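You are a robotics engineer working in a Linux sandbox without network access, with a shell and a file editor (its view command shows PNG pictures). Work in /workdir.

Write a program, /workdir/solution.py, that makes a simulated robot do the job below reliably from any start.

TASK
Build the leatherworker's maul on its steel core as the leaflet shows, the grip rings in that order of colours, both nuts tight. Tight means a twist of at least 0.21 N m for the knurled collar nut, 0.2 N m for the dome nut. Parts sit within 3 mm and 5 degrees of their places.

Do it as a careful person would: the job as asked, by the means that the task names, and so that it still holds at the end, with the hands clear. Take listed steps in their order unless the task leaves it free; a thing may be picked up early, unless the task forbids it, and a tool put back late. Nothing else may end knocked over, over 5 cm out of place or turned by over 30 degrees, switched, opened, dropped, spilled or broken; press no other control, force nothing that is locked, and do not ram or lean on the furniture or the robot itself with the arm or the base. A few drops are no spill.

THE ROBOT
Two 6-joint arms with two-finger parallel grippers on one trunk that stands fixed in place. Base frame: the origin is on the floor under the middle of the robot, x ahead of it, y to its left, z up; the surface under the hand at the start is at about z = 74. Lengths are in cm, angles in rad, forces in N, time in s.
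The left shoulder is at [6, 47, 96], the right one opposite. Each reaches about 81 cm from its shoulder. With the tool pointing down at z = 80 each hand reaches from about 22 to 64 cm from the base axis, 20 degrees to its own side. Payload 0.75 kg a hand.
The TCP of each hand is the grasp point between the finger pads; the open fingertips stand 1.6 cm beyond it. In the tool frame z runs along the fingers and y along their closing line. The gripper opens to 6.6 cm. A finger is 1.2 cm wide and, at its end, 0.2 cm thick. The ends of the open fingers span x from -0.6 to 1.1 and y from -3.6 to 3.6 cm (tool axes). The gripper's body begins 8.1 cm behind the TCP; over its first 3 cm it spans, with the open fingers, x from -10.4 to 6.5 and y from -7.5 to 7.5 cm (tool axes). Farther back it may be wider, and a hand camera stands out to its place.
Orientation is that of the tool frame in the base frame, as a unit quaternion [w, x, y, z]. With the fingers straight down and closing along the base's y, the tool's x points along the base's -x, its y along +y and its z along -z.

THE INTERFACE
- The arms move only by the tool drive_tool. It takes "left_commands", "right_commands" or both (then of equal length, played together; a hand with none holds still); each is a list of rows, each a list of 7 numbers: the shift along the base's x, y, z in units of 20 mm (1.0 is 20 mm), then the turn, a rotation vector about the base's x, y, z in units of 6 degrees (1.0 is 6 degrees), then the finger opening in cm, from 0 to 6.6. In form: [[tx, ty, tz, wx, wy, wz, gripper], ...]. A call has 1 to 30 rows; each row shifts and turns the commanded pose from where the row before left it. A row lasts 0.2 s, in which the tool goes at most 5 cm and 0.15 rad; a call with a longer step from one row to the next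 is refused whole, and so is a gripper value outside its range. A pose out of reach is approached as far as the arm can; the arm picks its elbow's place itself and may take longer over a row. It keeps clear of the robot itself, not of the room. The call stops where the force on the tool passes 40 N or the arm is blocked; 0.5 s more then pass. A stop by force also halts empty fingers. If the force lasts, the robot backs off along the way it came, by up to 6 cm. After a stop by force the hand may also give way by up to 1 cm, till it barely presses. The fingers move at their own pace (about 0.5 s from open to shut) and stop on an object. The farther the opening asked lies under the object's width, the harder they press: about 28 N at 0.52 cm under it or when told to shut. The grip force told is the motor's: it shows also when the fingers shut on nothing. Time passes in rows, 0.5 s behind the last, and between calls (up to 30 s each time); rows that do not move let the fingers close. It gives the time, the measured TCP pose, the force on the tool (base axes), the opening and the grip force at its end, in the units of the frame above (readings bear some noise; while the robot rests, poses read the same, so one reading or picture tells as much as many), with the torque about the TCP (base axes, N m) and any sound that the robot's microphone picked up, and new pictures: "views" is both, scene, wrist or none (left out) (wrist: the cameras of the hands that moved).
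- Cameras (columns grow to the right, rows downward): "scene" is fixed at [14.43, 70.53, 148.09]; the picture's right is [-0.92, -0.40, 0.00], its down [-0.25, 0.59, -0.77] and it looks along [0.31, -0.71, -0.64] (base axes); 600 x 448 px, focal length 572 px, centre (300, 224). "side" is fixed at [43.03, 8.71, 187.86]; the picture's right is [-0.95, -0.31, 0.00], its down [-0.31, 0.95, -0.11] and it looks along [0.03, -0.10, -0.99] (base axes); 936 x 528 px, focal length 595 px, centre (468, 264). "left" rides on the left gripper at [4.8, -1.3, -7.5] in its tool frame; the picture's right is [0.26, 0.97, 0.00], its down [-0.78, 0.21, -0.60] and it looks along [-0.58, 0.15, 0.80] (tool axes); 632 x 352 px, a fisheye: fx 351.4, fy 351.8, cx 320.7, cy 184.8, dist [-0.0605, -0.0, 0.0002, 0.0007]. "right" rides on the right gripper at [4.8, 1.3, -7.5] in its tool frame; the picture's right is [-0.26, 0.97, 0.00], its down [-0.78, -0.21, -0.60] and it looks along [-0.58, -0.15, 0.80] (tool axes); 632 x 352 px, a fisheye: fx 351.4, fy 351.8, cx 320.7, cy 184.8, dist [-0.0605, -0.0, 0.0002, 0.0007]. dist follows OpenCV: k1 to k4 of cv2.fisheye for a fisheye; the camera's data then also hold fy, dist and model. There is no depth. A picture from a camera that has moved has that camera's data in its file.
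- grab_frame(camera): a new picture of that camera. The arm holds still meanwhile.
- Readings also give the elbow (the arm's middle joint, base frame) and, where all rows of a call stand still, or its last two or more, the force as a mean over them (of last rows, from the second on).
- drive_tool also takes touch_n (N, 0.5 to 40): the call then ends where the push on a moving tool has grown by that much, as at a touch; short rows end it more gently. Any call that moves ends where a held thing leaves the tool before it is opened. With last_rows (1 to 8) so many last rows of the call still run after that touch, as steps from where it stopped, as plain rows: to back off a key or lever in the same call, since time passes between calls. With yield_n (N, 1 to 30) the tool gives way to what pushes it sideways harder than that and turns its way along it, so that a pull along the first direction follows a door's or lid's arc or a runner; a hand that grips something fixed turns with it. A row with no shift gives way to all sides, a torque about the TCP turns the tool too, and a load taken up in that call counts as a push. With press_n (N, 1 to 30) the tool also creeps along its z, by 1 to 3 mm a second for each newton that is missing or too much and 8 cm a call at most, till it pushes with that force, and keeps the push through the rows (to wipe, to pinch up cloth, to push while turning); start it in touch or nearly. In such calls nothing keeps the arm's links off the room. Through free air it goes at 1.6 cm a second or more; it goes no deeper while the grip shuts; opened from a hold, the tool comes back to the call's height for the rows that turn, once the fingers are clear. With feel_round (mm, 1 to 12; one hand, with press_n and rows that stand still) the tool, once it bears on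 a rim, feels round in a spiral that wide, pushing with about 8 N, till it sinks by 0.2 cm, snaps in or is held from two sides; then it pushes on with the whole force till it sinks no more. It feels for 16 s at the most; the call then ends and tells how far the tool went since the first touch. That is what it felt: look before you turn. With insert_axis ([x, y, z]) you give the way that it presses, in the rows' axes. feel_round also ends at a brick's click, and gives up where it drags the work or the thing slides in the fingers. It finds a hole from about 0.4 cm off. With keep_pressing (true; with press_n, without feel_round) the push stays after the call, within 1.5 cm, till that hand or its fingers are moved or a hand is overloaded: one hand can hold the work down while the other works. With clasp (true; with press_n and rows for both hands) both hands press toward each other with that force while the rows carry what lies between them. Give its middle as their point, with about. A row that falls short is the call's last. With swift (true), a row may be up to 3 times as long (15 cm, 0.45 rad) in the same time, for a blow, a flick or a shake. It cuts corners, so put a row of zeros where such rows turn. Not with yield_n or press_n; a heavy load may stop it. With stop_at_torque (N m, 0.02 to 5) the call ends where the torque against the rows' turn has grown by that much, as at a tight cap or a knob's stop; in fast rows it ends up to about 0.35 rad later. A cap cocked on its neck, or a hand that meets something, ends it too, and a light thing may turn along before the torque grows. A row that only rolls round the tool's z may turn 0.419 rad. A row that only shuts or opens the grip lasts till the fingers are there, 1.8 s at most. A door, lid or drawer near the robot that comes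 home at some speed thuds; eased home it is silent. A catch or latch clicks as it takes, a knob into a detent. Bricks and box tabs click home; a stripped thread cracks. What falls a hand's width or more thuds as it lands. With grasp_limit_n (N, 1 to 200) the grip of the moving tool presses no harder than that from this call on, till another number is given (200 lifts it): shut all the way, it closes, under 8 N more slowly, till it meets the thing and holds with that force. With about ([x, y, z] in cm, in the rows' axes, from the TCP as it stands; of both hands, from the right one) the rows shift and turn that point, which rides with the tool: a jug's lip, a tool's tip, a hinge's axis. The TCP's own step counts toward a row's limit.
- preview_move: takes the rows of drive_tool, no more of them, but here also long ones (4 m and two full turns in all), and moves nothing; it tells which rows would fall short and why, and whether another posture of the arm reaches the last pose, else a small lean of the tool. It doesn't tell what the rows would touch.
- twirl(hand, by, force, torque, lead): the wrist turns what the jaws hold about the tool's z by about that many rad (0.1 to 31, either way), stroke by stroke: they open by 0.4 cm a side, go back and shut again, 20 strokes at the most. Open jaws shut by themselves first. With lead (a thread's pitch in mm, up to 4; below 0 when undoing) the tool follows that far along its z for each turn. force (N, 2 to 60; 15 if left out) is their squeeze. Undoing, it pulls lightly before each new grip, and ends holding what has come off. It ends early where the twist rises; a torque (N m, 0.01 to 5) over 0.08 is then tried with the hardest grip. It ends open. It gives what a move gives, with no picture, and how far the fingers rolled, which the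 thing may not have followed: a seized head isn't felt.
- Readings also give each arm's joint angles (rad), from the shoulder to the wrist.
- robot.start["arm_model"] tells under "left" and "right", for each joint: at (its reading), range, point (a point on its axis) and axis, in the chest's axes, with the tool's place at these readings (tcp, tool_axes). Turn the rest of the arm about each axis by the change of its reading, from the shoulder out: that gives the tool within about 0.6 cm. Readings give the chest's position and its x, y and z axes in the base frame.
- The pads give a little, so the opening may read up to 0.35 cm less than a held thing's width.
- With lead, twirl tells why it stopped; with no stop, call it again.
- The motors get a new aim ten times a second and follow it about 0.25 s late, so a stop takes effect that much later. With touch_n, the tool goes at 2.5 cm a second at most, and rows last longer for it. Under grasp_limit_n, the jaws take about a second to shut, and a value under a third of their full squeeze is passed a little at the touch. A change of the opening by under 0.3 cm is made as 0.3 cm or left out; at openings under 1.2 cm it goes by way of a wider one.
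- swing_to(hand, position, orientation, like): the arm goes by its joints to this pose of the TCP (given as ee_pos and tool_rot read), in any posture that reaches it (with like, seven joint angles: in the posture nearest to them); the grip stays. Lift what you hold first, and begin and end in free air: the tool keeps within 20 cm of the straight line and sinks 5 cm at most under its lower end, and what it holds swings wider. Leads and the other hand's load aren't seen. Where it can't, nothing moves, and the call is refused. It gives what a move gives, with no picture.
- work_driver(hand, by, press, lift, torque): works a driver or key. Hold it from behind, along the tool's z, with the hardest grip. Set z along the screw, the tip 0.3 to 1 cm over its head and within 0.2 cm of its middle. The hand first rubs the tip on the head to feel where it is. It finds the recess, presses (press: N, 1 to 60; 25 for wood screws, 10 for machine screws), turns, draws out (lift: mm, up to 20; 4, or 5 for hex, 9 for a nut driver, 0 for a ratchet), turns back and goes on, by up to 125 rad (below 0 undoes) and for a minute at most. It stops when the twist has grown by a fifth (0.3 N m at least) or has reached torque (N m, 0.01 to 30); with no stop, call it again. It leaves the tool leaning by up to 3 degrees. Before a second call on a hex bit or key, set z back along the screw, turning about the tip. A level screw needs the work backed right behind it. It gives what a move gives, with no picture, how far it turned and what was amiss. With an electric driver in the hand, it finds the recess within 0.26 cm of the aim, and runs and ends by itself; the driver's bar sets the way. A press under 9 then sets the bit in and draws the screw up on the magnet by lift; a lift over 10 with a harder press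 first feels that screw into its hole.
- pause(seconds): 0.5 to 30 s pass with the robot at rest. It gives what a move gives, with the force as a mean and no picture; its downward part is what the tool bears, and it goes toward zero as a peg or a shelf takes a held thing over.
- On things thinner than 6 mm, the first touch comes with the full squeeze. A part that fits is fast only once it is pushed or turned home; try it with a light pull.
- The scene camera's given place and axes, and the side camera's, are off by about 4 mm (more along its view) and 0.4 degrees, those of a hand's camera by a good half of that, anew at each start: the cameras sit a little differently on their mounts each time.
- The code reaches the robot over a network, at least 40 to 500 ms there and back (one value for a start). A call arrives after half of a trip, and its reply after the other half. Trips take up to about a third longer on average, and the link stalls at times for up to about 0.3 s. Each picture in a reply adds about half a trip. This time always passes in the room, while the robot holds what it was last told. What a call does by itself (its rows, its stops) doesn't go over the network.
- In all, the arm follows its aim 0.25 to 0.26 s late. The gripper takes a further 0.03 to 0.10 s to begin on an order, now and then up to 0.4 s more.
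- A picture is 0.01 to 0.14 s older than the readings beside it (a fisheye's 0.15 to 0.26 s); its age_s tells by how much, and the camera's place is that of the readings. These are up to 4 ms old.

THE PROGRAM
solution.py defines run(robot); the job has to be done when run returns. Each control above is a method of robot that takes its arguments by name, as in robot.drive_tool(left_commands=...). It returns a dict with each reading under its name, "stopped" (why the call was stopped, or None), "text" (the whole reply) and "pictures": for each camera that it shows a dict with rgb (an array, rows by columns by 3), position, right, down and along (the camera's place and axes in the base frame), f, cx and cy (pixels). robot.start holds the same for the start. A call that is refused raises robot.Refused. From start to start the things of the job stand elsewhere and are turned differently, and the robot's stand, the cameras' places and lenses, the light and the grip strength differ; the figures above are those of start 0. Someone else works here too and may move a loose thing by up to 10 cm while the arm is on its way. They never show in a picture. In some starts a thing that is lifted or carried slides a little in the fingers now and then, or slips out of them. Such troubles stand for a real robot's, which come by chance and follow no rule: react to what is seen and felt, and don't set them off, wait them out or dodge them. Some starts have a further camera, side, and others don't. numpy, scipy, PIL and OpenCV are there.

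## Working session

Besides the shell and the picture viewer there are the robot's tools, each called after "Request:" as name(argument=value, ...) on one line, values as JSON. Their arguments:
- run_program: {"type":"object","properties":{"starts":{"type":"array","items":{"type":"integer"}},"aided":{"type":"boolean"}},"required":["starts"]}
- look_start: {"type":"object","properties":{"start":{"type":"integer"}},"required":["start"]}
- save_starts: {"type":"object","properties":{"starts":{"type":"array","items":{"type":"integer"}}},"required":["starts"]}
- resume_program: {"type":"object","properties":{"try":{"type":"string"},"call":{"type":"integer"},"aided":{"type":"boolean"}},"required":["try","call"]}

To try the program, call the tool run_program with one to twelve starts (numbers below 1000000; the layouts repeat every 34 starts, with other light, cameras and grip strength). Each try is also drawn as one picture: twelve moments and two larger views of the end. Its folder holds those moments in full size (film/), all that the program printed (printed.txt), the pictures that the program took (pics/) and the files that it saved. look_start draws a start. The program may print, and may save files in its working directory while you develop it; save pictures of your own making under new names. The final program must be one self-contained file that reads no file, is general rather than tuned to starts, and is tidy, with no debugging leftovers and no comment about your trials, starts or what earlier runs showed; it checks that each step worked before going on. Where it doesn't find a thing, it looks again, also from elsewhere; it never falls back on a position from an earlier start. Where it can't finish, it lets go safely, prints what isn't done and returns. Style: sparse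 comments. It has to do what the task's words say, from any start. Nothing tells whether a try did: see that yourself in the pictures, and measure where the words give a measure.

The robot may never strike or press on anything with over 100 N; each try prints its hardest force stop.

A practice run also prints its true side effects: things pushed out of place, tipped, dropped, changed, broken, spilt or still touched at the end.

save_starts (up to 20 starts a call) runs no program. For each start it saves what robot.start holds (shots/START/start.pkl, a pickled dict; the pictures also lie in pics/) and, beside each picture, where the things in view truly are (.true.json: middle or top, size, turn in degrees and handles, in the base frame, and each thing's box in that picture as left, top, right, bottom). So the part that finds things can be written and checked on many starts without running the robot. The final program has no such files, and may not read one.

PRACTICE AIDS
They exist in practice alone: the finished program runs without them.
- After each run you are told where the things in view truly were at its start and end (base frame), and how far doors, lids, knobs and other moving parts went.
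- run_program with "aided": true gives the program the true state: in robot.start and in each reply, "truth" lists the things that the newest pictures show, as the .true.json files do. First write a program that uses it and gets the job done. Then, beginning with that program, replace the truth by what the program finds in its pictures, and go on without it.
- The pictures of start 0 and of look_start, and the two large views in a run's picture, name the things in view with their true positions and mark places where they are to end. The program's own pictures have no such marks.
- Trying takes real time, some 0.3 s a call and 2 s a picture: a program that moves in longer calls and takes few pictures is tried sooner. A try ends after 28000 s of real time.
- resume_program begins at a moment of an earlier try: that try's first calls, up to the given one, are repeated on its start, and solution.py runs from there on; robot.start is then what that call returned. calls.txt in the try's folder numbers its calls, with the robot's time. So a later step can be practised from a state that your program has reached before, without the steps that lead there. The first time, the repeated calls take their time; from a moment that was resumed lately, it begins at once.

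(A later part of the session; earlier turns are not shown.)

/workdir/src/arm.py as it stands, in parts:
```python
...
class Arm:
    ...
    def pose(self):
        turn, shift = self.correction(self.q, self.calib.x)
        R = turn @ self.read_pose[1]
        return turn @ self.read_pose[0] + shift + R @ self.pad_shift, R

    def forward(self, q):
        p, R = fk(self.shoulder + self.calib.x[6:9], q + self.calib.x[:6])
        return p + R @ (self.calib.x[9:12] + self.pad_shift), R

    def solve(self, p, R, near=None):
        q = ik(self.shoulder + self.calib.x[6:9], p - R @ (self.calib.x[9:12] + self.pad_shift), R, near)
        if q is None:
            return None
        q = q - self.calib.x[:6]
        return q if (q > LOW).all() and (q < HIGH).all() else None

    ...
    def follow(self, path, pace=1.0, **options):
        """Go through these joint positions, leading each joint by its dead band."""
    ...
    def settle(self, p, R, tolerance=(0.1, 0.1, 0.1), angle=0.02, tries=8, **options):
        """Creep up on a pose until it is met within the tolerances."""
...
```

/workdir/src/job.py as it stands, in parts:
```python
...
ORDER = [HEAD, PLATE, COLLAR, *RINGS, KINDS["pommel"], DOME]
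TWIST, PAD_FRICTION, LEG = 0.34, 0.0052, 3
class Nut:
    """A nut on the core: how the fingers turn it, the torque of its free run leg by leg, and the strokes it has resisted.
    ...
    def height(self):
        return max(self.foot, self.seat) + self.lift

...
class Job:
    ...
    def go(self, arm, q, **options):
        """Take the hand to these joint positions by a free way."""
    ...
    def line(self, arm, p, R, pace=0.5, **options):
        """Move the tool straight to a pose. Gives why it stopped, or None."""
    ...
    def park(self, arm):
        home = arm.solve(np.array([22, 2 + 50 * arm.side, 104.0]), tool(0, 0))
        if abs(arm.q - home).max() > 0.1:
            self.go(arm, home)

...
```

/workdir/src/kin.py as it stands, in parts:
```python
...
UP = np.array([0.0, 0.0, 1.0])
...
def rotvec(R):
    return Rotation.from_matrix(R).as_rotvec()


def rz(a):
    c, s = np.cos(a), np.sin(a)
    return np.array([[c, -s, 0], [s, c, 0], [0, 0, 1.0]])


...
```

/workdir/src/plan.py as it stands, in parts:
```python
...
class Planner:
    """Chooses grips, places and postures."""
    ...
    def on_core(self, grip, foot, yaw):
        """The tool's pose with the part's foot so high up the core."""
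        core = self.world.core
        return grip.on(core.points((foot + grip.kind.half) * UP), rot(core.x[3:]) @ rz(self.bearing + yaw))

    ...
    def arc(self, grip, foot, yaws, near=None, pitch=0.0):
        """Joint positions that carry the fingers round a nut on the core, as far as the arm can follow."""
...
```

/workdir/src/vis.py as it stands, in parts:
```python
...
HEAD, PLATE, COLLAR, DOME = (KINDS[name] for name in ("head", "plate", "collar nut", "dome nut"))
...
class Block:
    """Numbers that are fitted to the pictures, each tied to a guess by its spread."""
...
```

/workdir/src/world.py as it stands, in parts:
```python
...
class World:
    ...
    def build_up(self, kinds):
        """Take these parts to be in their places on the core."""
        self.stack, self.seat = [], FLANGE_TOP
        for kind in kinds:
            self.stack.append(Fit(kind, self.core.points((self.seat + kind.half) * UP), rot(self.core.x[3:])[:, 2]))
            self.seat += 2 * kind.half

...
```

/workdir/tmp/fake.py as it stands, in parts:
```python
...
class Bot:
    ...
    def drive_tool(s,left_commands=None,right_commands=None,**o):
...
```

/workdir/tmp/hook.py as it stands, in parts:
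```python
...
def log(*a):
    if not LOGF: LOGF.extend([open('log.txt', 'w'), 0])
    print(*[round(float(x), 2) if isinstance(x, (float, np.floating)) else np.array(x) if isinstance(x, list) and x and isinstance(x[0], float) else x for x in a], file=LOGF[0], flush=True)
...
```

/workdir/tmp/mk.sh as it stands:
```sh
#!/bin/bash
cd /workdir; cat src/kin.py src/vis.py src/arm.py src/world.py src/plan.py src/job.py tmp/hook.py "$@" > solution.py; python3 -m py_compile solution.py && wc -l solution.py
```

View /workdir/tmp/a.png

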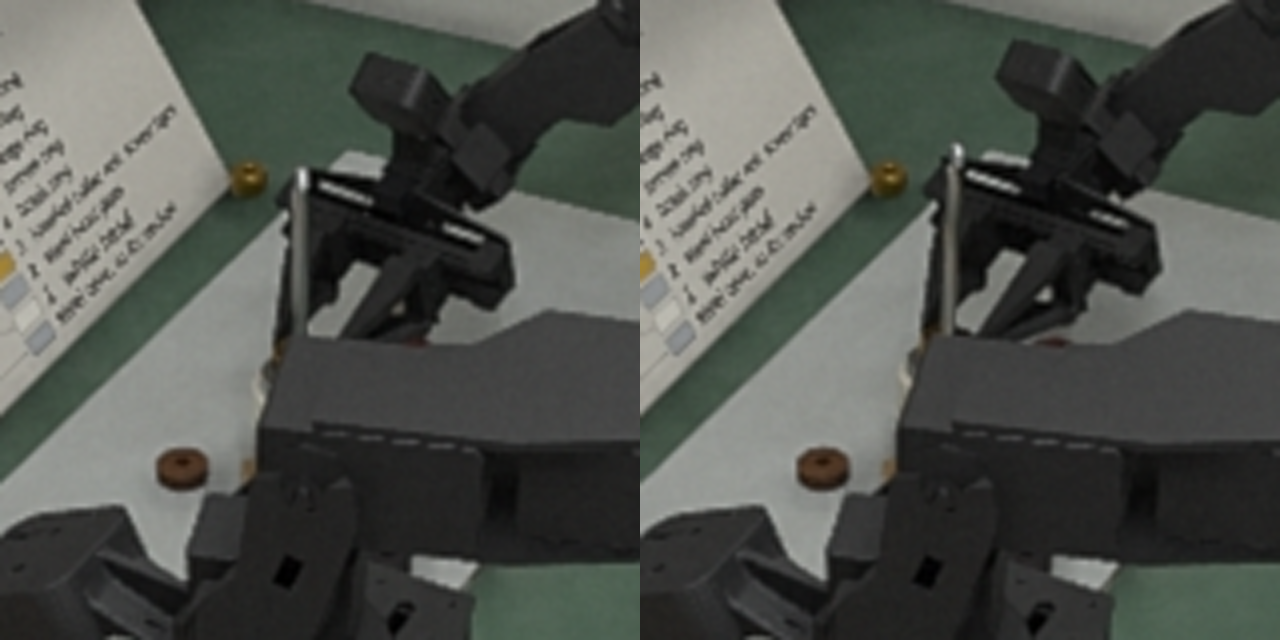

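```bash
cd /workdir && cat > tmp/exp14.py <<'EOF'
def run(robot):
    job = Job(robot); W = job.world
    for arm in job.arms:
        p, R = arm.pose()
        job.go(arm, arm.solve(np.r_[p[:2], max(p[2], 104)], R))
        job.park(arm)
    arm = job.arms[1]
    c = arm.shoulder + rz(-0.45) @ (np.array([51, -3.5, 75.2]) - arm.shoulder)
    W.core = Block([*c, 0, 0, 0], [1] * 6); W.board = Block([53, -3.5, 75.2, 0, 0, 0], [1] * 6); W.leaflet = 80
    W.build_up(ORDER[:2])
    pl = Planner(W, job.arms); job.builder = arm
    nut = Nut(pl, COLLAR, W.seat)
    p, R = pl.on_core(nut.grip, nut.height(), nut.yaws[0]); arm.grip = nut.grip.width
    job.go(arm, arm.solve(p + 8 * UP, R, nut.posture)); job.line(arm, p, R, still=2)
    def state(tag, goal):
        log(tag, 'miss', arm.pose()[0] - arm.forward(goal)[0], 'dq', (arm.q - goal) * 1000, 'q-aim', (arm.q - arm.q_aim) * 1000, 'servo', arm.servo * 1000, arm.heading)
    _set = arm.set_aim
    def set_aim(p, R):
        log('      aim', p - arm.aim[0], rotvec(R @ arm.aim[1].T) * 1000); _set(p, R)
    arm.set_aim = set_aim
    path = pl.arc(nut.grip, nut.height(), np.linspace(nut.yaws[0], nut.yaws[LEG], 46), arm.q)
    log(path[0], path[-1])
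    for n in range(10):
        arm.settle(p, R, (0.1, 0.1, 0.1), 0.04, 4); state('%d settled' % n, path[0])
        arm.follow(path[1:16], 1.5, free=False); state('  leg', path[15])
        arm.follow(path[16:], 1.5, free=False); state('  end', path[-1])
        arm.follow(pl.arc(nut.grip, nut.height(), nut.yaws[:LEG][::-1], arm.q), 2, still=2); state('  back', path[0])
    log(arm.reply['text'])
EOF
tmp/mk.sh tmp/exp14.py
```

```text
1955 solution.py
```

Request:
run_program(starts=[68])

```text
start 68: the program ran to its end; ended at 168 s after 71 calls; force stops 0; side effects: none; picture: runs/024_start68/film.png
truly, at the start (base frame, cm): maul head middle [61.4, 9.3, 78.5], turned -111.0 degrees; head plate middle [52.8, 9.4, 75.6], turned 115.0 degrees; leather grip ring middle [43.4, 0.8, 75.7], turned 146.0 degrees; leather grip ring middle [39.4, 27.6, 75.7], turned -46.0 degrees; leather grip ring middle [42.4, -5.4, 75.7], turned -6.0 degrees; leather grip ring middle [56.9, 31.8, 75.7], turned 120.0 degrees; leather grip ring middle [42.9, 16.1, 75.7], turned -43.0 degrees; leather grip ring middle [50.7, -18.2, 75.7], turned 13.0 degrees; leather grip ring middle [32.3, 13.4, 74.5], turned 107.0 degrees; leather grip ring middle [57.8, -1.4, 75.7], turned 136.0 degrees; leather grip ring middle [46.7, 29.4, 75.7], turned -125.0 degrees; brass pommel middle [38.5, -17.1, 75.3], turned -30.0 degrees; knurled collar nut middle [47.1, -26.5, 75.9], turned 38.0 degrees; dome nut middle [71.2, -34.2, 75.0], turned -18.0 degrees; maul core middle [51.0, -3.5, 86.0], turned -90.0 degrees; maul board middle [53.0, -3.5, 74.9], turned -90.0 degrees
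truly, at the end (base frame, cm): maul head middle [61.4, 9.3, 78.5], turned -111.0 degrees; head plate middle [52.8, 9.4, 75.6], turned 115.0 degrees; leather grip ring middle [43.4, 0.8, 75.7], turned 146.0 degrees; leather grip ring middle [39.4, 27.6, 75.7], turned -46.0 degrees; leather grip ring middle [42.4, -5.4, 75.7], turned -6.0 degrees; leather grip ring middle [56.9, 31.8, 75.7], turned 120.0 degrees; leather grip ring middle [42.9, 16.1, 75.7], turned -43.0 degrees; leather grip ring middle [50.7, -18.2, 75.7], turned 13.0 degrees; leather grip ring middle [32.3, 13.4, 74.5], turned 107.0 degrees; leather grip ring middle [57.8, -1.4, 75.7], turned 136.0 degrees; leather grip ring middle [46.7, 29.4, 75.7], turned -125.0 degrees; brass pommel middle [38.5, -17.1, 75.3], turned -30.0 degrees; knurled collar nut middle [47.1, -26.5, 75.9], turned 38.0 degrees; dome nut middle [71.2, -34.2, 75.0], turned -18.0 degrees; maul leaflet middle [81.7, -13.2, 87.3], turned -88.0 degrees; maul core middle [51.0, -3.5, 86.0], turned -90.0 degrees
truly, parts that move: brown mailer right inner wall turns from 90 (shut) to 0 (open) degrees: 0 at the start, 0 to 0 on the way, 0 at the end
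```

```bash
cd /workdir; cut -c1-250 runs/024_start68/log.txt
```

```text
sweep 75.0 [ 60. -60.]
  swing [-0.04  0.28  1.5  -1.05 -0.1   0.72] [-0.04  0.27  1.5  -1.03 -0.11  0.7 ] None
[-0.    1.07  1.01 -1.71 -1.27  1.1 ] [ 0.06  0.85  1.48 -1.29 -0.92  0.8 ]
0 settled miss [ 0.05 -0.08 -0.03] dq [ 0.08  2.37 -7.   -4.56 -0.75  0.63] q-aim [ 3.21  7.92 12.23 -6.82 -4.57  2.24] servo [ 3.   10.88  9.05  3.96  4.53  2.85  1.44  3.35  2.09] [-1.  1. -1.  1.  1. -1.]
  leg miss [-0.06  0.02  0.09] dq [-0.14 -0.76 -0.73 -1.53 -0.37 -5.51] q-aim [-3.15 53.27 -3.12 -5.49 -4.9  -2.66] servo [ 3.   10.88  9.05  3.96  4.53  2.85  1.44  3.35  2.09] [ 1. -1.  1.  1.  1. -1.]
  end miss [ 0.01 -0.08  0.04] dq [ 0.58 -0.9   0.45  0.22  4.86 -5.56] q-aim [-2.42 50.71 -2.25 -3.74  0.33 -2.71] servo [ 3.   10.88  9.05  3.96  4.53  2.85  1.44  3.35  2.09] [ 1. -1.  1.  1.  1. -1.]
      aim [-0.   -0.02 -0.01] [-0.39 -0.43  0.34]
  back miss [-0.05 -0.13 -0.18] dq [-1.92  2.37 -2.   -4.56 -0.75 -4.37] q-aim [ 1.36  9.19 13.99 -0.13  4.08 -6.69] servo [ 2.79 10.95  8.84  3.43  4.46  3.41  1.41  3.41  2.  ] [-1.  1. -1. -1. -1.  1.]
1 settled miss [-0.01  0.06  0.02] dq [ 1.08  2.37 -5.    0.44 -1.75 -1.37] q-aim [-3.3  50.5  11.7  -6.72  3.08 -5.44] servo [ 2.79 10.95  8.84  3.43  4.46  3.41  1.41  3.41  2.  ] [ 1. -1. -1.  1. -1.  1.]
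  leg miss [-0.11 -0.06 -0.02] dq [ -0.14  -0.76   6.27   3.47   0.63 -10.51] q-aim [-2.93 53.62  3.79  0.04 -3.83 -7.11] servo [ 2.79 10.95  8.84  3.43  4.46  3.41  1.41  3.41  2.  ] [ 1. -1.  1.  1.  1. -1.]
  end miss [-0.11 -0.19 -0.01] dq [ -2.42  -0.9    7.45   8.22  -2.14 -13.56] q-aim [ -5.2   51.05   4.67   4.79  -6.6  -10.15] servo [ 2.79 10.95  8.84  3.43  4.46  3.41  1.41  3.41  2.  ] [ 1. -1.  1.  1.  1. -1.]
      aim [-0.01 -0.02 -0.01] [ 0.28 -0.25  0.21]
  back miss [-0.1  -0.24 -0.27] dq [-3.92  4.37  2.    0.44 -3.75 -4.37] q-aim [-0.69 12.18 16.64  3.64  1.29 -6.78] servo [ 2.4  11.02  8.81  3.46  4.11  3.76  1.34  3.51  2.  ] [-1.  1. -1. -1. -1.  1.]
      aim [-0.01  0.01 -0.02] [-0.41 -0.84 -0.52]
      aim [-0.   -0.01  0.  ] [-0.07  0.04  0.27]
2 settled miss [ 0.02 -0.07  0.03] dq [ 0.08  1.37  2.    4.44  1.25 -6.37] q-aim [-3.21 49.37 16.39  1.3   1.   -1.94] servo [ 2.37 11.06  8.37  3.15  3.14  2.4   1.33  3.55  1.87] [ 1. -1. -1. -1. -1.  1.]
  leg miss [-0.12 -0.15  0.01] dq [-3.14 -2.76  4.27 -1.53 -0.37 -5.51] q-aim [-5.51 52.33  1.87 -4.69 -3.51 -3.11] servo [ 2.37 11.06  8.37  3.15  3.14  2.4   1.33  3.55  1.87] [ 1. -1.  1.  1.  1. -1.]
  end miss [-0.11 -0.29 -0.03] dq [-6.42  1.1   3.45  3.22 -9.14 -8.56] q-aim [ -8.78  53.72   0.77   0.07 -12.28  -6.15] servo [ 2.37 11.06  8.37  3.15  3.14  2.4   1.33  3.55  1.87] [ 1. -1.  1.  1.  1. -1.]
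      aim [-0.05 -0.03  0.01] [ 0.11 -0.01 -0.31]
  back miss [-0.2  -0.31 -0.26] dq [-5.92 -0.63 14.    2.44 -1.75 -8.37] q-aim [-3.08 11.52 23.4   4.77  1.23 -8.07] servo [ 1.85 11.11  8.61  3.26  2.98  2.72  1.28  3.63  2.  ] [-1.  1. -1. -1. -1.  1.]
      aim [-0.01 -0.01 -0.  ] [-0.53 -0.17  0.43]
      aim [ 0. -0.  0.] [-0.22  0.04  0.11]
      aim [ 0. -0.  0.] [-0.25  0.03  0.13]
3 settled miss [ 0.06 -0.13  0.02] dq [ 0.08 -0.63 -2.   -8.56  5.25  0.63] q-aim [-0.34 16.9  -0.56  0.04  4.45 -1.91] servo [ 1.88 11.13  8.68  3.45  3.22  2.41  1.27  3.65  2.02] [-1.  1.  1. -1. -1.  1.]
  leg miss [-0.08 -0.24 -0.03] dq [-3.14 -0.76  6.27  3.47 -0.37 -5.51] q-aim [-5.02 54.71  4.03  0.01 -3.59 -3.1 ] servo [ 1.88 11.13  8.68  3.45  3.22  2.41  1.27  3.65  2.02] [ 1. -1.  1.  1.  1. -1.]
  end miss [-0.12 -0.34 -0.06] dq [ -6.42   1.1    7.45   7.22 -11.14  -8.56] q-aim [ -8.29  54.09   4.92   3.76 -14.36  -6.15] servo [ 1.88 11.13  8.68  3.45  3.22  2.41  1.27  3.65  2.02] [ 1. -1.  1.  1.  1. -1.]
      aim [-0.04 -0.03  0.  ] [ 0.04 -0.02 -0.2 ]
  back miss [-0.13 -0.33 -0.19] dq [-5.92  1.37  9.    0.44 -1.75 -6.37] q-aim [-3.56 13.93 20.96  3.44  1.49 -6.94] servo [ 1.42 11.16  8.77  3.44  3.11  2.53  1.21  3.73  2.09] [-1.  1. -1. -1. -1.  1.]
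      aim [-0.01  0.   -0.02] [ 0.44 -0.45 -0.18]
      aim [ 0.   -0.04  0.  ] [0.35 0.12 0.19]
4 settled miss [0.06 0.01 0.1 ] dq [ 1.08  1.37  2.    9.44  3.25 -8.37] q-aim [-7.24 52.37 14.12  2.97 -7.74 -0.94] servo [ 2.09 11.16  8.75  2.92  3.6   1.68  1.21  3.71  2.05] [ 1. -1. -1. -1.  1.  1.]
  leg miss [-0.09 -0.35 -0.1 ] dq [-7.14  1.24  4.27  2.47 -6.37 -9.51] q-aim [-9.23 56.84  2.04 -0.45 -9.97 -7.83] servo [ 2.09 11.16  8.75  2.92  3.6   1.68  1.21  3.71  2.05] [ 1. -1.  1.  1.  1. -1.]
  end miss [-0.17 -0.42 -0.08] dq [ -8.42   1.1    5.45  -3.78 -11.14  -5.56] q-aim [-10.5   54.21   2.92  -6.7  -14.74  -3.88] servo [ 2.09 11.16  8.75  2.92  3.6   1.68  1.21  3.71  2.05] [ 1. -1.  1.  1.  1. -1.]
      aim [-0.04 -0.03  0.  ] [ 0.02 -0.13 -0.03]
  back miss [-0.13 -0.43 -0.14] dq [-6.92 -0.63  9.   -1.56 -3.75 -8.37] q-aim [-4.22 13.05 21.28  1.07  0.13 -8.18] servo [ 1.63 11.18  8.77  2.85  3.4   1.93  1.19  3.75  2.09] [-1.  1. -1. -1. -1.  1.]
      aim [ 0.01 -0.   -0.  ] [ 0.2  -0.05  0.26]
      aim [ 0. -0.  0.] [-0.14  0.01  0.07]
5 settled miss [-0.08 -0.   -0.07] dq [  0.08   2.37  -0.     0.44  -1.75 -10.37] q-aim [-9.12 14.57  2.58  0.51  1.84 -6.96] servo [ 1.65 11.17  8.77  2.71  3.61  1.95  1.2   3.73  2.06] [ 1.  1.  1. -1. -1.  1.]
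  leg miss [-0.06 -0.4  -0.16] dq [-7.14  4.24  2.27  2.47 -6.37 -7.51] q-aim [-8.79 59.89  0.07 -0.25 -9.98 -5.57] servo [ 1.65 11.17  8.77  2.71  3.61  1.95  1.2   3.73  2.06] [ 1. -1.  1.  1.  1. -1.]
  end miss [-0.22 -0.5  -0.22] dq [-9.42  1.1  10.45  1.22 -8.14 -6.56] q-aim [-11.06  54.26   7.94  -1.5  -11.75  -4.61] servo [ 1.65 11.17  8.77  2.71  3.61  1.95  1.2   3.73  2.06] [ 1. -1.  1.  1.  1. -1.]
      aim [-0.04 -0.03 -0.01] [ 0.06 -0.42 -0.27]
  back miss [-0.14 -0.41 -0.23] dq [ -6.92  -0.63  12.     2.44  -0.75 -13.37] q-aim [ -4.83  13.58  23.28   4.31   2.65 -12.36] servo [ 1.3  11.2   8.73  2.76  3.57  2.23  1.17  3.78  2.06] [-1.  1. -1. -1. -1.  1.]
      aim [-0.02 -0.   -0.01] [ 0.01 -0.23 -0.06]
      aim [ 0. -0.  0.] [0.12 0.11 0.18]
6 settled miss [ 0.04 -0.06  0.06] dq [  0.08   1.37   5.    12.44   1.25 -13.37] q-aim [-8.54 54.94 16.57  2.58  0.68 -0.19] servo [ 1.32 11.19  8.72  2.68  3.41  1.78  1.16  3.78  2.08] [ 1. -1. -1. -1. -1.  1.]
  leg miss [-0.13 -0.57 -0.21] dq [-10.14   2.24   2.27  -6.53  -9.37  -2.51] q-aim [-11.46  57.98   0.18  -9.22 -12.79  -0.74] servo [ 1.32 11.19  8.72  2.68  3.41  1.78  1.16  3.78  2.08] [ 1. -1.  1.  1.  1. -1.]
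  end miss [-0.15 -0.59 -0.17] dq [-11.42   1.1    8.45   3.22 -11.14  -3.56] q-aim [-12.73  54.35   6.05   0.54 -14.55  -1.78] servo [ 1.32 11.19  8.72  2.68  3.41  1.78  1.16  3.78  2.08] [ 1. -1.  1.  1.  1. -1.]
      aim [-0.04 -0.03  0.01] [-0.06 -0.05 -0.28]
  back miss [-0.2  -0.57 -0.21] dq [-8.92 -2.63 16.   -1.56 -1.75 -8.37] q-aim [-7.1  12.61 27.57  0.69  1.57 -8.13] servo [ 0.95 11.21  8.74  2.65  3.35  1.92  1.14  3.81  2.12] [-1.  1. -1. -1. -1.  1.]
      aim [-0.02 -0.07 -0.01] [-0.1  -0.1  -0.35]
      aim [-0.02 -0.    0.01] [-0.04  0.3  -0.12]
      aim [ 0.   -0.03  0.  ] [-0.05  0.02 -0.16]
7 settled miss [ 0.03 -0.46 -0.18] dq [-6.92 -4.63 17.   11.44  8.25 -6.37] q-aim [-4.66 51.84 14.7  -3.69 -3.82 -4.04] servo [ 1.51 11.44  7.07  2.88  3.5   1.55  1.1   3.9   2.33] [-1. -1. -1.  1.  1.  1.]
  leg miss [-0.03 -0.53 -0.2 ] dq [-10.14   6.24   0.27   0.47  -9.37  -7.51] q-aim [-11.66  62.73   0.63  -2.41 -12.88  -5.96] servo [ 1.51 11.44  7.07  2.88  3.5   1.55  1.1   3.9   2.33] [ 1. -1.  1.  1.  1. -1.]
  end miss [-0.06 -0.65 -0.14] dq [-13.42   3.1    3.45  -3.78 -11.14  -3.56] q-aim [-14.93  57.07   3.46  -6.66 -14.64  -2.01] servo [ 1.51 11.44  7.07  2.88  3.5   1.55  1.1   3.9   2.33] [ 1. -1.  1.  1.  1. -1.]
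      aim [-0.05 -0.02  0.01] [-0.06 -0.25 -0.31]
  back miss [-0.2  -0.55 -0.19] dq [ -8.92  -5.63  21.     0.44  -0.75 -11.37] q-aim [ -7.06  11.26  31.09   2.6    2.41 -10.27] servo [ 1.29 11.4   7.5   2.91  3.48  1.74  1.11  3.89  2.31] [-1.  1. -1. -1. -1.  1.]
      aim [-0.02 -0.06 -0.  ] [-0.21 -0.2  -0.27]
      aim [ 0.   -0.01  0.01] [0.09 0.16 0.26]
      aim [ 0. -0.  0.] [-0.29  0.    0.14]
8 settled miss [-0.05 -0.05  0.03] dq [  0.08  -0.63   5.     4.44   1.25 -11.37] q-aim [-12.29  52.76  15.89  -0.95  -5.48  -3.49] servo [ 2.06 11.38  7.61  2.94  3.43  1.39  1.09  3.91  2.29] [ 1. -1. -1. -1.  1.  1.]
  leg miss [-0.13 -0.55 -0.29] dq [-10.14   6.24   4.27   0.47  -7.37  -2.51] q-aim [-12.2   62.68   3.96  -2.47 -10.8   -1.12] servo [ 2.06 11.38  7.61  2.94  3.43  1.39  1.09  3.91  2.29] [ 1. -1.  1.  1.  1. -1.]
  end miss [-0.12 -0.6  -0.24] dq [-11.42   5.1    7.45   1.22 -11.14   0.44] q-aim [-13.47  59.01   6.8   -1.72 -14.57   1.83] servo [ 2.06 11.38  7.61  2.94  3.43  1.39  1.09  3.91  2.29] [ 1. -1.  1.  1.  1. -1.]
      aim [-0.03 -0.05 -0.  ] [ 0.1  -0.15  0.04]
  back miss [-0.1  -0.58 -0.22] dq [-8.92  2.37  7.   -1.56 -5.75 -6.37] q-aim [-6.03 18.3  19.63  1.19 -1.72 -6.03] servo [ 1.65 11.37  7.71  2.89  3.22  1.56  1.01  3.99  2.31] [-1.  1. -1. -1. -1.  1.]
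      aim [-0.01 -0.01 -0.01] [-0.35 -0.34  0.18]
      aim [ 0.   -0.06  0.  ] [ 0.06  0.08 -0.06]
9 settled miss [ 0.01 -0.05 -0.01] dq [  0.08   1.37   5.    11.44   3.25 -13.37] q-aim [-10.69  53.17  19.62  -5.6   -6.84  -4.82] servo [ 2.28 11.38  7.69  3.16  3.43  1.26  1.01  4.    2.26] [ 1. -1. -1.  1.  1.  1.]
  leg miss [-0.12 -0.57 -0.28] dq [-10.14   6.24   6.27   3.47  -9.37  -9.51] q-aim [-12.43  62.73   5.8    0.3  -12.81  -8.25] servo [ 2.28 11.38  7.69  3.16  3.43  1.26  1.01  4.    2.26] [ 1. -1.  1.  1.  1. -1.]
  end miss [-0.14 -0.59 -0.26] dq [-11.42   5.1    7.45   5.22 -14.14  -6.56] q-aim [-13.7   59.06   6.65   2.06 -17.57  -5.3 ] servo [ 2.28 11.38  7.69  3.16  3.43  1.26  1.01  4.    2.26] [ 1. -1.  1.  1.  1. -1.]
      aim [-0.04 -0.02  0.  ] [-0.07 -0.09 -0.27]
  back miss [-0.19 -0.65 -0.23] dq [-10.92  -5.63  21.     0.44  -0.75 -13.37] q-aim [ -8.26  12.79  32.13   3.08   2.46 -12.48] servo [ 2.07 11.38  7.79  3.18  3.42  1.44  1.    4.01  2.29] [-1.  1. -1. -1. -1.  1.]
clock: 168.0
left_ee_pos: [21.8, 52.09, 104.73]
left_tool_rot: [0.012, -0.002, 1.0, -0.004]
left_force: [-0.4, -0.7, 0.1]
left_mean force: [-0.24, 0.02, -0.41]
left_wrist_torque: [0.02, 0.01, -0.01]
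left_width: 6.59
left_finger_force: 0.1
left_joint angles: [-0.332, -0.663, 0.0, 2.187, 0.016, 1.599, -0.328]
left_elbow: [-7.01, 42.51, 123.3]
right_ee_pos: [65.07, -28.91, 84.97]
right_tool_rot: [0.473, -0.497, 0.618, 0.383]
right_force: [-7.4, -0.1, 1.8]
right_mean force: [-6.69, 0.29, 2.04]
right_wrist_torque: [-0.05, -0.03, -0.1]
right_width: 4.5
right_finger_force: 0.1
right_joint angles: [-0.014, 1.065, 0.0, 1.035, -1.707, -1.271, 1.091]
right_elbow: [35.1, -47.39, 105.29]
right joints allow a turn about the tool's z of: [1.92, -4.014]
chest position: [-0.01, 0.01, 96.01]
chest axes: [[1.0, 0.0, 0.0], [0.0, 1.0, 0.0], [0.0, 0.0, 1.0]]
```

```bash
cd /workdir && cat > tmp/exp15.py <<'EOF'
def run(robot):
    def go(rows):
        return robot.drive_tool(right_commands=[[float(v) for v in r] + [6.6] for r in rows])
    def probe(tag):
        r = go([[0.5, 0.5, 0.8, 0.5, 0.5, 0.5]] * 2 + [[-0.5, -0.5, -0.8, -0.5, -0.5, -0.5]] * 2 + [[0] * 6] * 2)
        log(tag, r['right_ee_pos'], np.array(r['right_tool_rot']) * 1000)
    go([[0.5, -1, 0, 0, 0, 0]] * 8)
    probe('start'); probe('again')
    for tag, row in (('0.0044', [0.0044, 0.0014, 0.0004, 0, 0, 0]), ('0.0044+turn', [0.0044, 0.0014, 0.0004, 0, 0, 0.0834]),
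                     ('0.01+turn', [0.01, 0.01, 0, 0, 0, 0.08]), ('turn only', [0, 0, 0, 0, 0, 0.08]), ('0.0144', [0.0144, 0.0114, 0.0104, 0, 0, 0])):
        for k in range(4):
            go([row] * 30); go([-np.array(row) * 15] * 2)
        probe(tag)
EOF
tmp/mk.sh tmp/exp15.py
```

```text
1940 solution.py
```

Request:
run_program(starts=[68])

```text
start 68: the program ran to its end; ended at 166 s after 48 calls; force stops 0; side effects: none; picture: runs/025_start68/film.png
truly, at the start (base frame, cm): maul head middle [61.4, 9.3, 78.5], turned -111.0 degrees; head plate middle [52.8, 9.4, 75.6], turned 115.0 degrees; leather grip ring middle [43.4, 0.8, 75.7], turned 146.0 degrees; leather grip ring middle [39.4, 27.6, 75.7], turned -46.0 degrees; leather grip ring middle [42.4, -5.4, 75.7], turned -6.0 degrees; leather grip ring middle [56.9, 31.8, 75.7], turned 120.0 degrees; leather grip ring middle [42.9, 16.1, 75.7], turned -43.0 degrees; leather grip ring middle [50.7, -18.2, 75.7], turned 13.0 degrees; leather grip ring middle [32.3, 13.4, 74.5], turned 107.0 degrees; leather grip ring middle [57.8, -1.4, 75.7], turned 136.0 degrees; leather grip ring middle [46.7, 29.4, 75.7], turned -125.0 degrees; brass pommel middle [38.5, -17.1, 75.3], turned -30.0 degrees; knurled collar nut middle [47.1, -26.5, 75.9], turned 38.0 degrees; dome nut middle [71.2, -34.2, 75.0], turned -18.0 degrees; maul core middle [51.0, -3.5, 86.0], turned -90.0 degrees; maul board middle [53.0, -3.5, 74.9], turned -90.0 degrees
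truly, at the end (base frame, cm): maul head middle [61.4, 9.3, 78.5], turned -111.0 degrees; head plate middle [52.8, 9.4, 75.6], turned 115.0 degrees; leather grip ring middle [43.4, 0.8, 75.7], turned 146.0 degrees; leather grip ring middle [39.4, 27.6, 75.7], turned -46.0 degrees; leather grip ring middle [42.4, -5.4, 75.7], turned -6.0 degrees; leather grip ring middle [56.9, 31.8, 75.7], turned 120.0 degrees; leather grip ring middle [42.9, 16.1, 75.7], turned -43.0 degrees; leather grip ring middle [50.7, -18.2, 75.7], turned 13.0 degrees; leather grip ring middle [32.3, 13.4, 74.5], turned 107.0 degrees; leather grip ring middle [57.8, -1.4, 75.7], turned 136.0 degrees; leather grip ring middle [46.7, 29.4, 75.7], turned -125.0 degrees; brass pommel middle [38.5, -17.1, 75.3], turned -30.0 degrees; knurled collar nut middle [47.1, -26.5, 75.9], turned 38.0 degrees; dome nut middle [71.2, -34.2, 75.0], turned -18.0 degrees; maul core middle [51.0, -3.5, 86.0], turned -90.0 degrees
```

```bash
cd /workdir; cut -c1-250 runs/025_start68/log.txt
```

```text
start [ 34.66 -27.93 107.81] [ -12.   -3. 1000.   -3.]
again [ 34.7  -27.96 107.78] [ -13.   -3. 1000.   -5.]
0.0044 [ 34.87 -28.24 107.69] [ -13.   -4. 1000.   -2.]
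0.0044+turn [ 34.96 -28.66 107.65] [ -13.    0. 1000.   -5.]
0.01+turn [ 35.02 -28.55 107.58] [ -14.   -1. 1000.   -5.]
turn only [ 34.98 -28.63 107.62] [ -14.    0. 1000.   -3.]
0.0144 [ 35.07 -28.84 107.46] [ -12.   -2. 1000.   -3.]
```

```bash
cd /workdir && for s in 77 97 84; do echo "=== $s"; grep -v '^   \[\|  stock' runs/023_start$s/log.txt | grep -v "File \|^    raise\|^    self\.\|Traceback" | grep -B9 "Mishap:" | cut -c1-260; done
```

```text
=== 77
tipview 0.91 [ 55.96 -13.27  96.8 ] [-0.04 -0.08 -0.07  0.01  0.01 -0.01]
      T [ 50.88 -12.75 100.08] [('core', [56.0, -13.5, 86.0], 0, -90.0), ('head', [60.4, -23.5, 78.5], 0, 166.0)]
tipview 0.76 [ 55.98 -13.25  96.8 ] [-0.35 -1.29 -0.03 -0.01 -0.   -0.04]
core [ 55.96 -13.24  75.2 ] [ 0.03  0.05 -0.  ] 75.91 [array([ 0.13, -0.26, -0.06]), array([-0.04, -0.02,  0.06])]
fetch red ring [62.32 -9.35 75.75] [0. 0. 1.] right False 10.73 80.0
      T [ 56.05 -17.46  87.74] [('core', [56.0, -13.5, 86.0], 0, -90.0), ('head', [60.4, -23.5, 78.5], 0, 166.0)]
locate red ring right [-0.    0.02  0.  ] 0.64 [1.]
 at None [0.4  0.23 0.72] [ 4.4  2.4 -1.6] 27.5 [-0.64  1.15 -1.55] [ 0.52  1.21  0.54  0.24  0.9  -0.47]
    ~~~~~~~~~^^^^^^^^^^^^^^^^^^^^^^^^
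<run_path>.Mishap: the fingers don't get round the red ring
--
fetch head [ 60.31 -23.24  78.5 ] [-0.  0.  1.] right True 1.7 285.6
      T [ 49.25 -33.56  88.86] [('nut', [51.6, -31.3, 76.2], 0, -146.0), ('ring', [43.4, -25.4, 75.4], 41, 87.0)]
locate head right [-0.02 -0.01 -0.  ] 0.46 [1.]
  swing [ 0.35  0.49  1.91  0.34 -0.13 -0.39] [ 0.35  0.49  1.91  0.36 -0.15 -0.42] None
 at None [-0.03 -0.    0.09] [-3.6 -1.6  2.7] 60.0 [ 0.89  0.   -1.97] [ 0.43  0.69  1.85  0.18 -0.47 -0.07]
 width 5.52 [0.01 0.01 0.1 ] 24.2
  cut stopped in row 5 (right hand): the held thing left the tool; the commanded pose is now the measured one [ 0.43  0.6   1.87  0.21 -0.41 -0.1 ] [ 0.43  0.56  1.87  0.21 -0.4  -0.1 ]
      T [ 59.34 -23.76  83.89] [('head', [60.0, -23.8, 78.5], 0, 161.0), ('core', [56.0, -13.5, 86.0], 0, -90.0)]
    ~~~~~~~~~~~~^^^^^^^^^^^^^^^^^^^^^
<run_path>.Mishap: the head has slipped out
--
      T [ 40.6  -28.52  80.32] [('ring', [43.3, -25.4, 75.3], 36, 87.0), ('ring', [43.4, -17.8, 75.4], 36, -176.0)]
  free [-0.6   0.05  0.8 ] 0.31
identify black ring right [ 43.2  -25.15  75.34] [-0.55  0.06  0.84] [0.19 0.36 0.37] [([-0.6, 0.0, 0.8], 0.3), ([-0.5, 0.1, 0.8], 0.3)]
  swing [ 0.56  0.32  2.29  0.63 -0.12 -0.79] [ 0.56  0.31  2.29  0.62 -0.13 -0.78] None
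 at None [ 0.03 -0.11 -0.02] [-1.9 -1.8  2.3] 30.0 [-0.07  0.   -1.56] [ 0.76  0.65  2.37  0.62 -0.98 -0.35]
 width 2.85 [ 0.04 -0.12 -0.06] 23.9
      T [ 42.25 -24.98  79.95] [('ring', [43.2, -25.4, 78.7], 37, 87.0), ('ring', [43.4, -17.8, 75.4], 36, -176.0)]
 held [ 0.22 -0.04  0.01] [-0.77 -5.63  0.44] 0.75 [0.82] 2.85 9 0
    return action(attempt > 0)
<run_path>.Mishap: the black ring can't be put on as it is held
=== 97
 down 5.02 None [0.44 0.64 3.06] [-8.8 -4.8 17.7]
      T [51.59 -3.33 88.17] [('head', [51.5, -2.8, 86.7], 175, 175.0), ('core', [51.5, -3.0, 86.2], 3, -90.0)]
 held [-0.13 -0.01  0.14] [-0.18  7.59  0.21] 0.68 [0.61] 5.54 9 0
 end [0.39 0.29 7.23] [-8.8 -4.8 17.7]
 down 5.15 None [0.26 0.28 2.93] [-8.5 -5.9 18.6]
      T [51.39 -3.72 87.98] [('head', [51.3, -3.1, 86.6], 177, 175.0), ('core', [51.3, -3.3, 86.1], 2, -90.0)]
 held [-0.06  0.03  0.05] [-0.11  6.5  -0.14] 0.66 [0.64] 5.54 9 0
 end [0.24 0.07 7.15] [-8.5 -5.9 18.6]
                                             ~~~~~~~~~~^^^^^^^^^^
<run_path>.Mishap: the head doesn't slide down the core
=== 84
  sink [ 0.03 -0.06 -0.16] [-0.85  0.13  2.2 ]
  sink [ 0.07 -0.05 -0.17] [-1.2  -0.09  4.2 ]
  sink [ 0.18 -0.05 -0.19] [-4.11  0.51  7.  ]
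  sink [ 0.17 -0.05 -0.19] [-2.41  0.25  8.3 ]
      T [50.7  -3.51 98.68] [('nut', [51.0, -3.5, 97.6], 6, 17.0), ('pommel', [51.0, -3.5, 95.3], 0, -164.0)]
 held [ 0.01 -0.01 -0.05] [ 0.1  -0.08 -0.07] 0.26 [0.7] 2.49 36 0
 in [ 0.16  0.09 -0.19] [-1.9 -1.5  8.3]
 start 9 None [ 0.1  -0.06 21.56] [-3.9 -7.7 -2.2] [ 0.09 -0.03  0.07]
    ~~~~~~~~~~~~~~^^^^^
<run_path>.Mishap: the dome nut's thread doesn't catch
```

```bash
cd /workdir && grep -v '^   \[\|  stock' runs/023_start97/log.txt | grep -v "File \|^    raise\|^    self\.\|Traceback" | sed -n '10,75p' | cut -c1-220; echo; grep -v '^   \[\|  stock' runs/023_start84/log.txt | grep -v "File \|^    raise\|^    self\.\|Traceback" | grep -B22 -A14 "Mishap:" | cut -c1-220
```

```text
core [51.27 -3.27 75.2 ] [-0.06 -0.02  0.  ] 72.02 [array([-0.15,  0.08,  0.23]), array([ 0.06, -0.01, -0.2 ])]
fetch head [33.06 10.78 76.83] [ 1.    0.06 -0.  ] left False 4.02 72.8
      T [33.34  8.94 95.2 ] [('head', [32.8, 10.6, 76.8], 90, -87.0), ('core', [51.0, -3.5, 86.0], 0, -90.0)]
      T [27.01 16.5  93.22] [('head', [32.8, 10.6, 76.8], 90, -87.0), ('ring', [45.3, 18.0, 75.7], 0, 84.0)]
  free [1.   0.06 0.  ] 0.71
identify head left [33.11 10.81 76.79] [1.   0.06 0.  ] [0.82 0.59] [([0.0, 0.0, 1.0], 0.09), ([1.0, 0.1, 0.0], 0.71)]
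 at None [ 0.02  0.02 -0.02] [-0.5  0.  -2.8] 50.0 [ 0.58  0.   -2.09] [-0.7   1.    1.06 -0.47  1.64 -0.63]
 width 5.49 [0.04 0.   0.02] 33.0
      T [35.2  10.87 80.81] [('head', [32.8, 10.5, 80.2], 90, -87.0), ('ring', [45.3, 18.0, 75.7], 0, 84.0)]
 held [0.04 0.04 0.06] [ 0.1   0.36 -0.12] 0.75 [0.55] 5.49 9 0
  swing [-0.95  0.31  2.1   0.35 -0.12 -0.14] [-0.95  0.3   2.1   0.37 -0.14 -0.16] None
      T [30.57  5.52 82.53] [('head', [30.2, 4.7, 80.7], 180, 173.0), ('ring', [45.3, 18.0, 75.7], 0, 84.0)]
 held [ 0.08 -0.08  0.11] [-0.02  0.5   0.03] 0.64 [0.64] 5.49 9 0
 put [31.    4.73 77.3 ] None [-0.09  0.18  0.05] [-1.8  2.2  1. ]
fetch head [30.91  4.91 77.3 ] [0. 0. 1.] right True 1.67 93.3
  swing [-0.63  0.15  2.18  0.43  0.15 -0.17] [-0.63  0.14  2.18  0.46  0.15 -0.2 ] None
locate head right [-0.44 -0.01  0.  ] 0.51 [1.]
  swing [ 0.95  0.5   1.94 -0.25 -0.13 -0.21] [ 0.95  0.49  1.95 -0.27 -0.14 -0.19] None
 at None [ 0.02 -0.05 -0.05] [-1.7 -2.3  2.8] 60.0 [ 0.89  0.   -1.97] [ 1.01  0.72  1.85 -0.73 -0.5   0.36]
 width 5.54 [ 0.04  0.   -0.06] 32.9
      T [30.25  3.63 82.14] [('head', [30.3, 4.1, 80.3], 180, 173.0), ('nut', [40.5, -13.3, 76.2], 0, -21.0)]
 held [-0.19 -0.06  0.21] [-0.4   0.4   0.69] 0.51 [0.54] 5.54 9 0
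  swing [ 0.8   0.22  1.75 -0.13  0.15 -0.01] [ 0.8   0.22  1.75 -0.16  0.15  0.02] None
      T [ 50.68  -3.72 103.56] [('head', [50.9, -3.5, 101.7], 179, 137.0), ('core', [51.0, -3.5, 86.0], 0, -90.0)]
 held [-0.01  0.01 -0.02] [-0.02 -0.53  0.04] 0.44 [0.57] 5.54 9 0
      T [ 51.1   -3.94 102.68] [('head', [51.0, -3.5, 100.8], 179, 177.0), ('core', [51.0, -3.5, 86.0], 0, -90.0)]
 held [-0.09 -0.01 -0.03] [ 0.17  0.04 -0.29] 0.62 [0.55] 5.54 9 0
 tip [0 0] [51.27 -3.25 96.8 ] [0. 0. 0.]
 over True (0, 0) 40.0 [ 0.55  0.57  1.18  1.02  0.96 -1.47]
  sink [0.   0.01 0.46] [-2.07  1.31 -1.6 ]
  sink [-0.03  0.07  0.28] [-6.35  3.21 -1.6 ]
  sink [-0.05  0.05  0.07] [-3.63  1.14 -2.  ]
  sink [ 0.    0.07 -0.02] [-2.54 -0.19 -1.  ]
  sink [-0.08 -0.01 -0.43] [-5.89  1.1  -2.3 ]
  sink [-0.04 -0.03 -0.58] [-2.28  1.09 -1.2 ]
  sink [ 0.02 -0.06 -0.62] [-0.44  0.7  -0.6 ]
  sink [ 0.02 -0.02 -1.01] [-2.15  1.38 -1.4 ]
      T [ 51.25  -3.78 100.9 ] [('head', [51.1, -3.3, 99.0], 179, 177.0), ('core', [51.0, -3.5, 86.0], 0, -90.0)]
 held [0.03 0.01 0.04] [-0.02 -0.16  0.03] 0.59 [0.57] 5.54 9 0
 in [ 0.02  0.04 -0.97] [-2.5 -0.5 -1.4]
 down 15.84 None [-0.14  0.   -0.09] [ 1.3  0.8 -0.9]
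 down 11.06 None [0.01 0.01 0.05] [ 0.6 -0.1 -0.5]
 down 6.28 None [0.23 0.19 1.89] [-4.7 -5.2 12.5]
      T [51.37 -3.68 88.44] [('head', [51.3, -3.2, 86.6], 179, 176.0), ('core', [51.3, -3.3, 86.1], 2, -90.0)]
 held [-0.06  0.02 -0.11] [ 0.12  2.21 -0.25] 0.67 [0.59] 5.54 9 0
 end [0.24 0.13 7.07] [-4.7 -5.2 12.5]
 down 4.95 None [0.5  0.6  3.11] [-9.  -6.1 17.7]
      T [51.67 -3.3  88.43] [('head', [51.6, -2.9, 86.7], 176, 176.0), ('core', [51.6, -3.1, 86.2], 4, -90.0)]
 held [-0.13 -0.05  0.11] [-0.16  5.79  0.25] 0.61 [0.57] 5.54 9 0
 end [0.51 0.37 7.2 ] [-9.  -6.1 17.7]
 down 5.07 None [0.39 0.48 3.04] [-3.1 -3.6 17.2]
      T [51.5  -3.44 88.31] [('head', [51.4, -3.0, 86.7], 176, 176.0), ('core', [51.4, -3.1, 86.1], 3, -90.0)]
 held [-0.13  0.05  0.05] [-0.17  6.19  0.26] 0.7 [0.59] 5.54 9 0
 end [0.34 0.22 7.18] [-3.1 -3.6 17.2]
 down 5.02 None [0.44 0.64 3.06] [-8.8 -4.8 17.7]
      T [51.59 -3.33 88.17] [('head', [51.5, -2.8, 86.7], 175, 175.0), ('core', [51.5, -3.0, 86.2], 3, -90.0)]
 held [-0.13 -0.01  0.14] [-0.18  7.59  0.21] 0.68 [0.61] 5.54 9 0
 end [0.39 0.29 7.23] [-8.8 -4.8 17.7]
 down 5.15 None [0.26 0.28 2.93] [-8.5 -5.9 18.6]
      T [51.39 -3.72 87.98] [('head', [51.3, -3.1, 86.6], 177, 175.0), ('core', [51.3, -3.3, 86.1], 2, -90.0)]
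 held [-0.06  0.03  0.05] [-0.11  6.5  -0.14] 0.66 [0.64] 5.54 9 0
 end [0.24 0.07 7.15] [-8.5 -5.9 18.6]
                                             ~~~~~~~~~~^^^^^^^^^^
<run_path>.Mishap: the head doesn't slide down the core

      T [50.   -9.82 83.46] [('core', [51.0, -3.5, 86.0], 0, -91.0), ('head', [50.9, -3.5, 79.5], 180, 171.0)]

 held [ 0.17 -0.04 -0.11] [ 0.17  1.   -0.12] 0.43 [0.73] 2.49 9 0
  swing [ 0.63  0.4   1.89 -0.79  0.15  0.8 ] [ 0.63  0.4   1.89 -0.78  0.15  0.79] None
      T [ 50.32  -3.48 101.12] [('nut', [50.6, -3.6, 100.1], 9, -23.0), ('pommel', [51.0, -3.5, 95.3], 0, -164.0)]
 held [ 0.01 -0.    0.07] [-0.    0.79  0.  ] 0.47 [0.77] 2.49 9 0
      T [50.43 -3.74 99.79] [('nut', [50.8, -3.7, 98.7], 8, 17.0), ('pommel', [51.0, -3.5, 95.3], 0, -164.0)]
 held [-0.04 -0.01  0.01] [ 0.39  0.37 -0.29] 0.38 [0.71] 2.49 36 0
 tip [0 0] [50.76 -3.44 96.8 ] [0. 0. 0.]
 over True (0, 0) 0.0 [0.77 0.52 1.18 0.02 0.78 0.04]
  sink [ 0.02 -0.02  0.51] [-1.27 -0.44  0.  ]
  sink [-0.04 -0.05  0.24] [-1.48 -0.09 -0.8 ]
  sink [-0.03 -0.01  0.13] [-3.32 -0.12  1.5 ]
  sink [ 0.03 -0.06  0.05] [1.77 0.1  0.8 ]
  sink [ 0.02 -0.04 -0.16] [-3.39 -0.47  1.4 ]
  sink [ 0.03 -0.06 -0.16] [-0.85  0.13  2.2 ]
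  sink [ 0.07 -0.05 -0.17] [-1.2  -0.09  4.2 ]
  sink [ 0.18 -0.05 -0.19] [-4.11  0.51  7.  ]
  sink [ 0.17 -0.05 -0.19] [-2.41  0.25  8.3 ]
      T [50.7  -3.51 98.68] [('nut', [51.0, -3.5, 97.6], 6, 17.0), ('pommel', [51.0, -3.5, 95.3], 0, -164.0)]
 held [ 0.01 -0.01 -0.05] [ 0.1  -0.08 -0.07] 0.26 [0.7] 2.49 36 0
 in [ 0.16  0.09 -0.19] [-1.9 -1.5  8.3]
 start 9 None [ 0.1  -0.06 21.56] [-3.9 -7.7 -2.2] [ 0.09 -0.03  0.07]
    ~~~~~~~~~~~~~~^^^^^
<run_path>.Mishap: the dome nut's thread doesn't catch

      T [ 50.81 -17.88  80.48] [('nut', [51.0, -17.7, 79.4], 6, 73.0), ('head', [51.0, -3.5, 79.5], 0, -132.0)]
 held [-0.03  0.06 -0.01] [ 0.28  0.53 -0.21] 0.4 [0.75] 2.49 9 0
 put [ 51.   -17.47  76.25] None [ 0.02 -0.04  0.06] [-0.5 -4.   8.5]
      T [ 49.33 -10.05 100.03] [('pommel', [50.9, -3.5, 95.3], 0, -164.0), ('ring', [50.9, -3.5, 94.3], 0, 26.0)]
 foot dome nut 20.6 [ 0.   -0.01 -0.14] 0.05 [1.]
 foot dome nut 21.35 [ 0.01 -0.   -0.12] 0.01 [1.]
      T [ 43.96  -4.44 100.21] [('pommel', [50.9, -3.5, 95.3], 0, -164.0), ('ring', [50.9, -3.5, 94.3], 0, 26.0)]
 foot dome nut 20.6 [-0.   -0.05 -0.08] 0.14 [1.]
 foot dome nut 21.35 [-0.   -0.05  0.14] 0.04 [1.]
      T [45.82 -8.14 99.99] [('pommel', [50.9, -3.5, 95.3], 0, -164.0), ('ring', [50.9, -3.5, 94.3], 0, 26.0)]
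 foot dome nut 20.6 [-0.02  0.02 -0.12] 0.11 [1.]
 foot dome nut 21.35 [0. 0. 0.] 0.0 [1.]
      T [ 49.32 -10.07  98.4 ] [('pommel', [50.9, -3.5, 95.3], 0, -164.0), ('ring', [50.9, -3.5, 94.3], 0, 26.0)]
```

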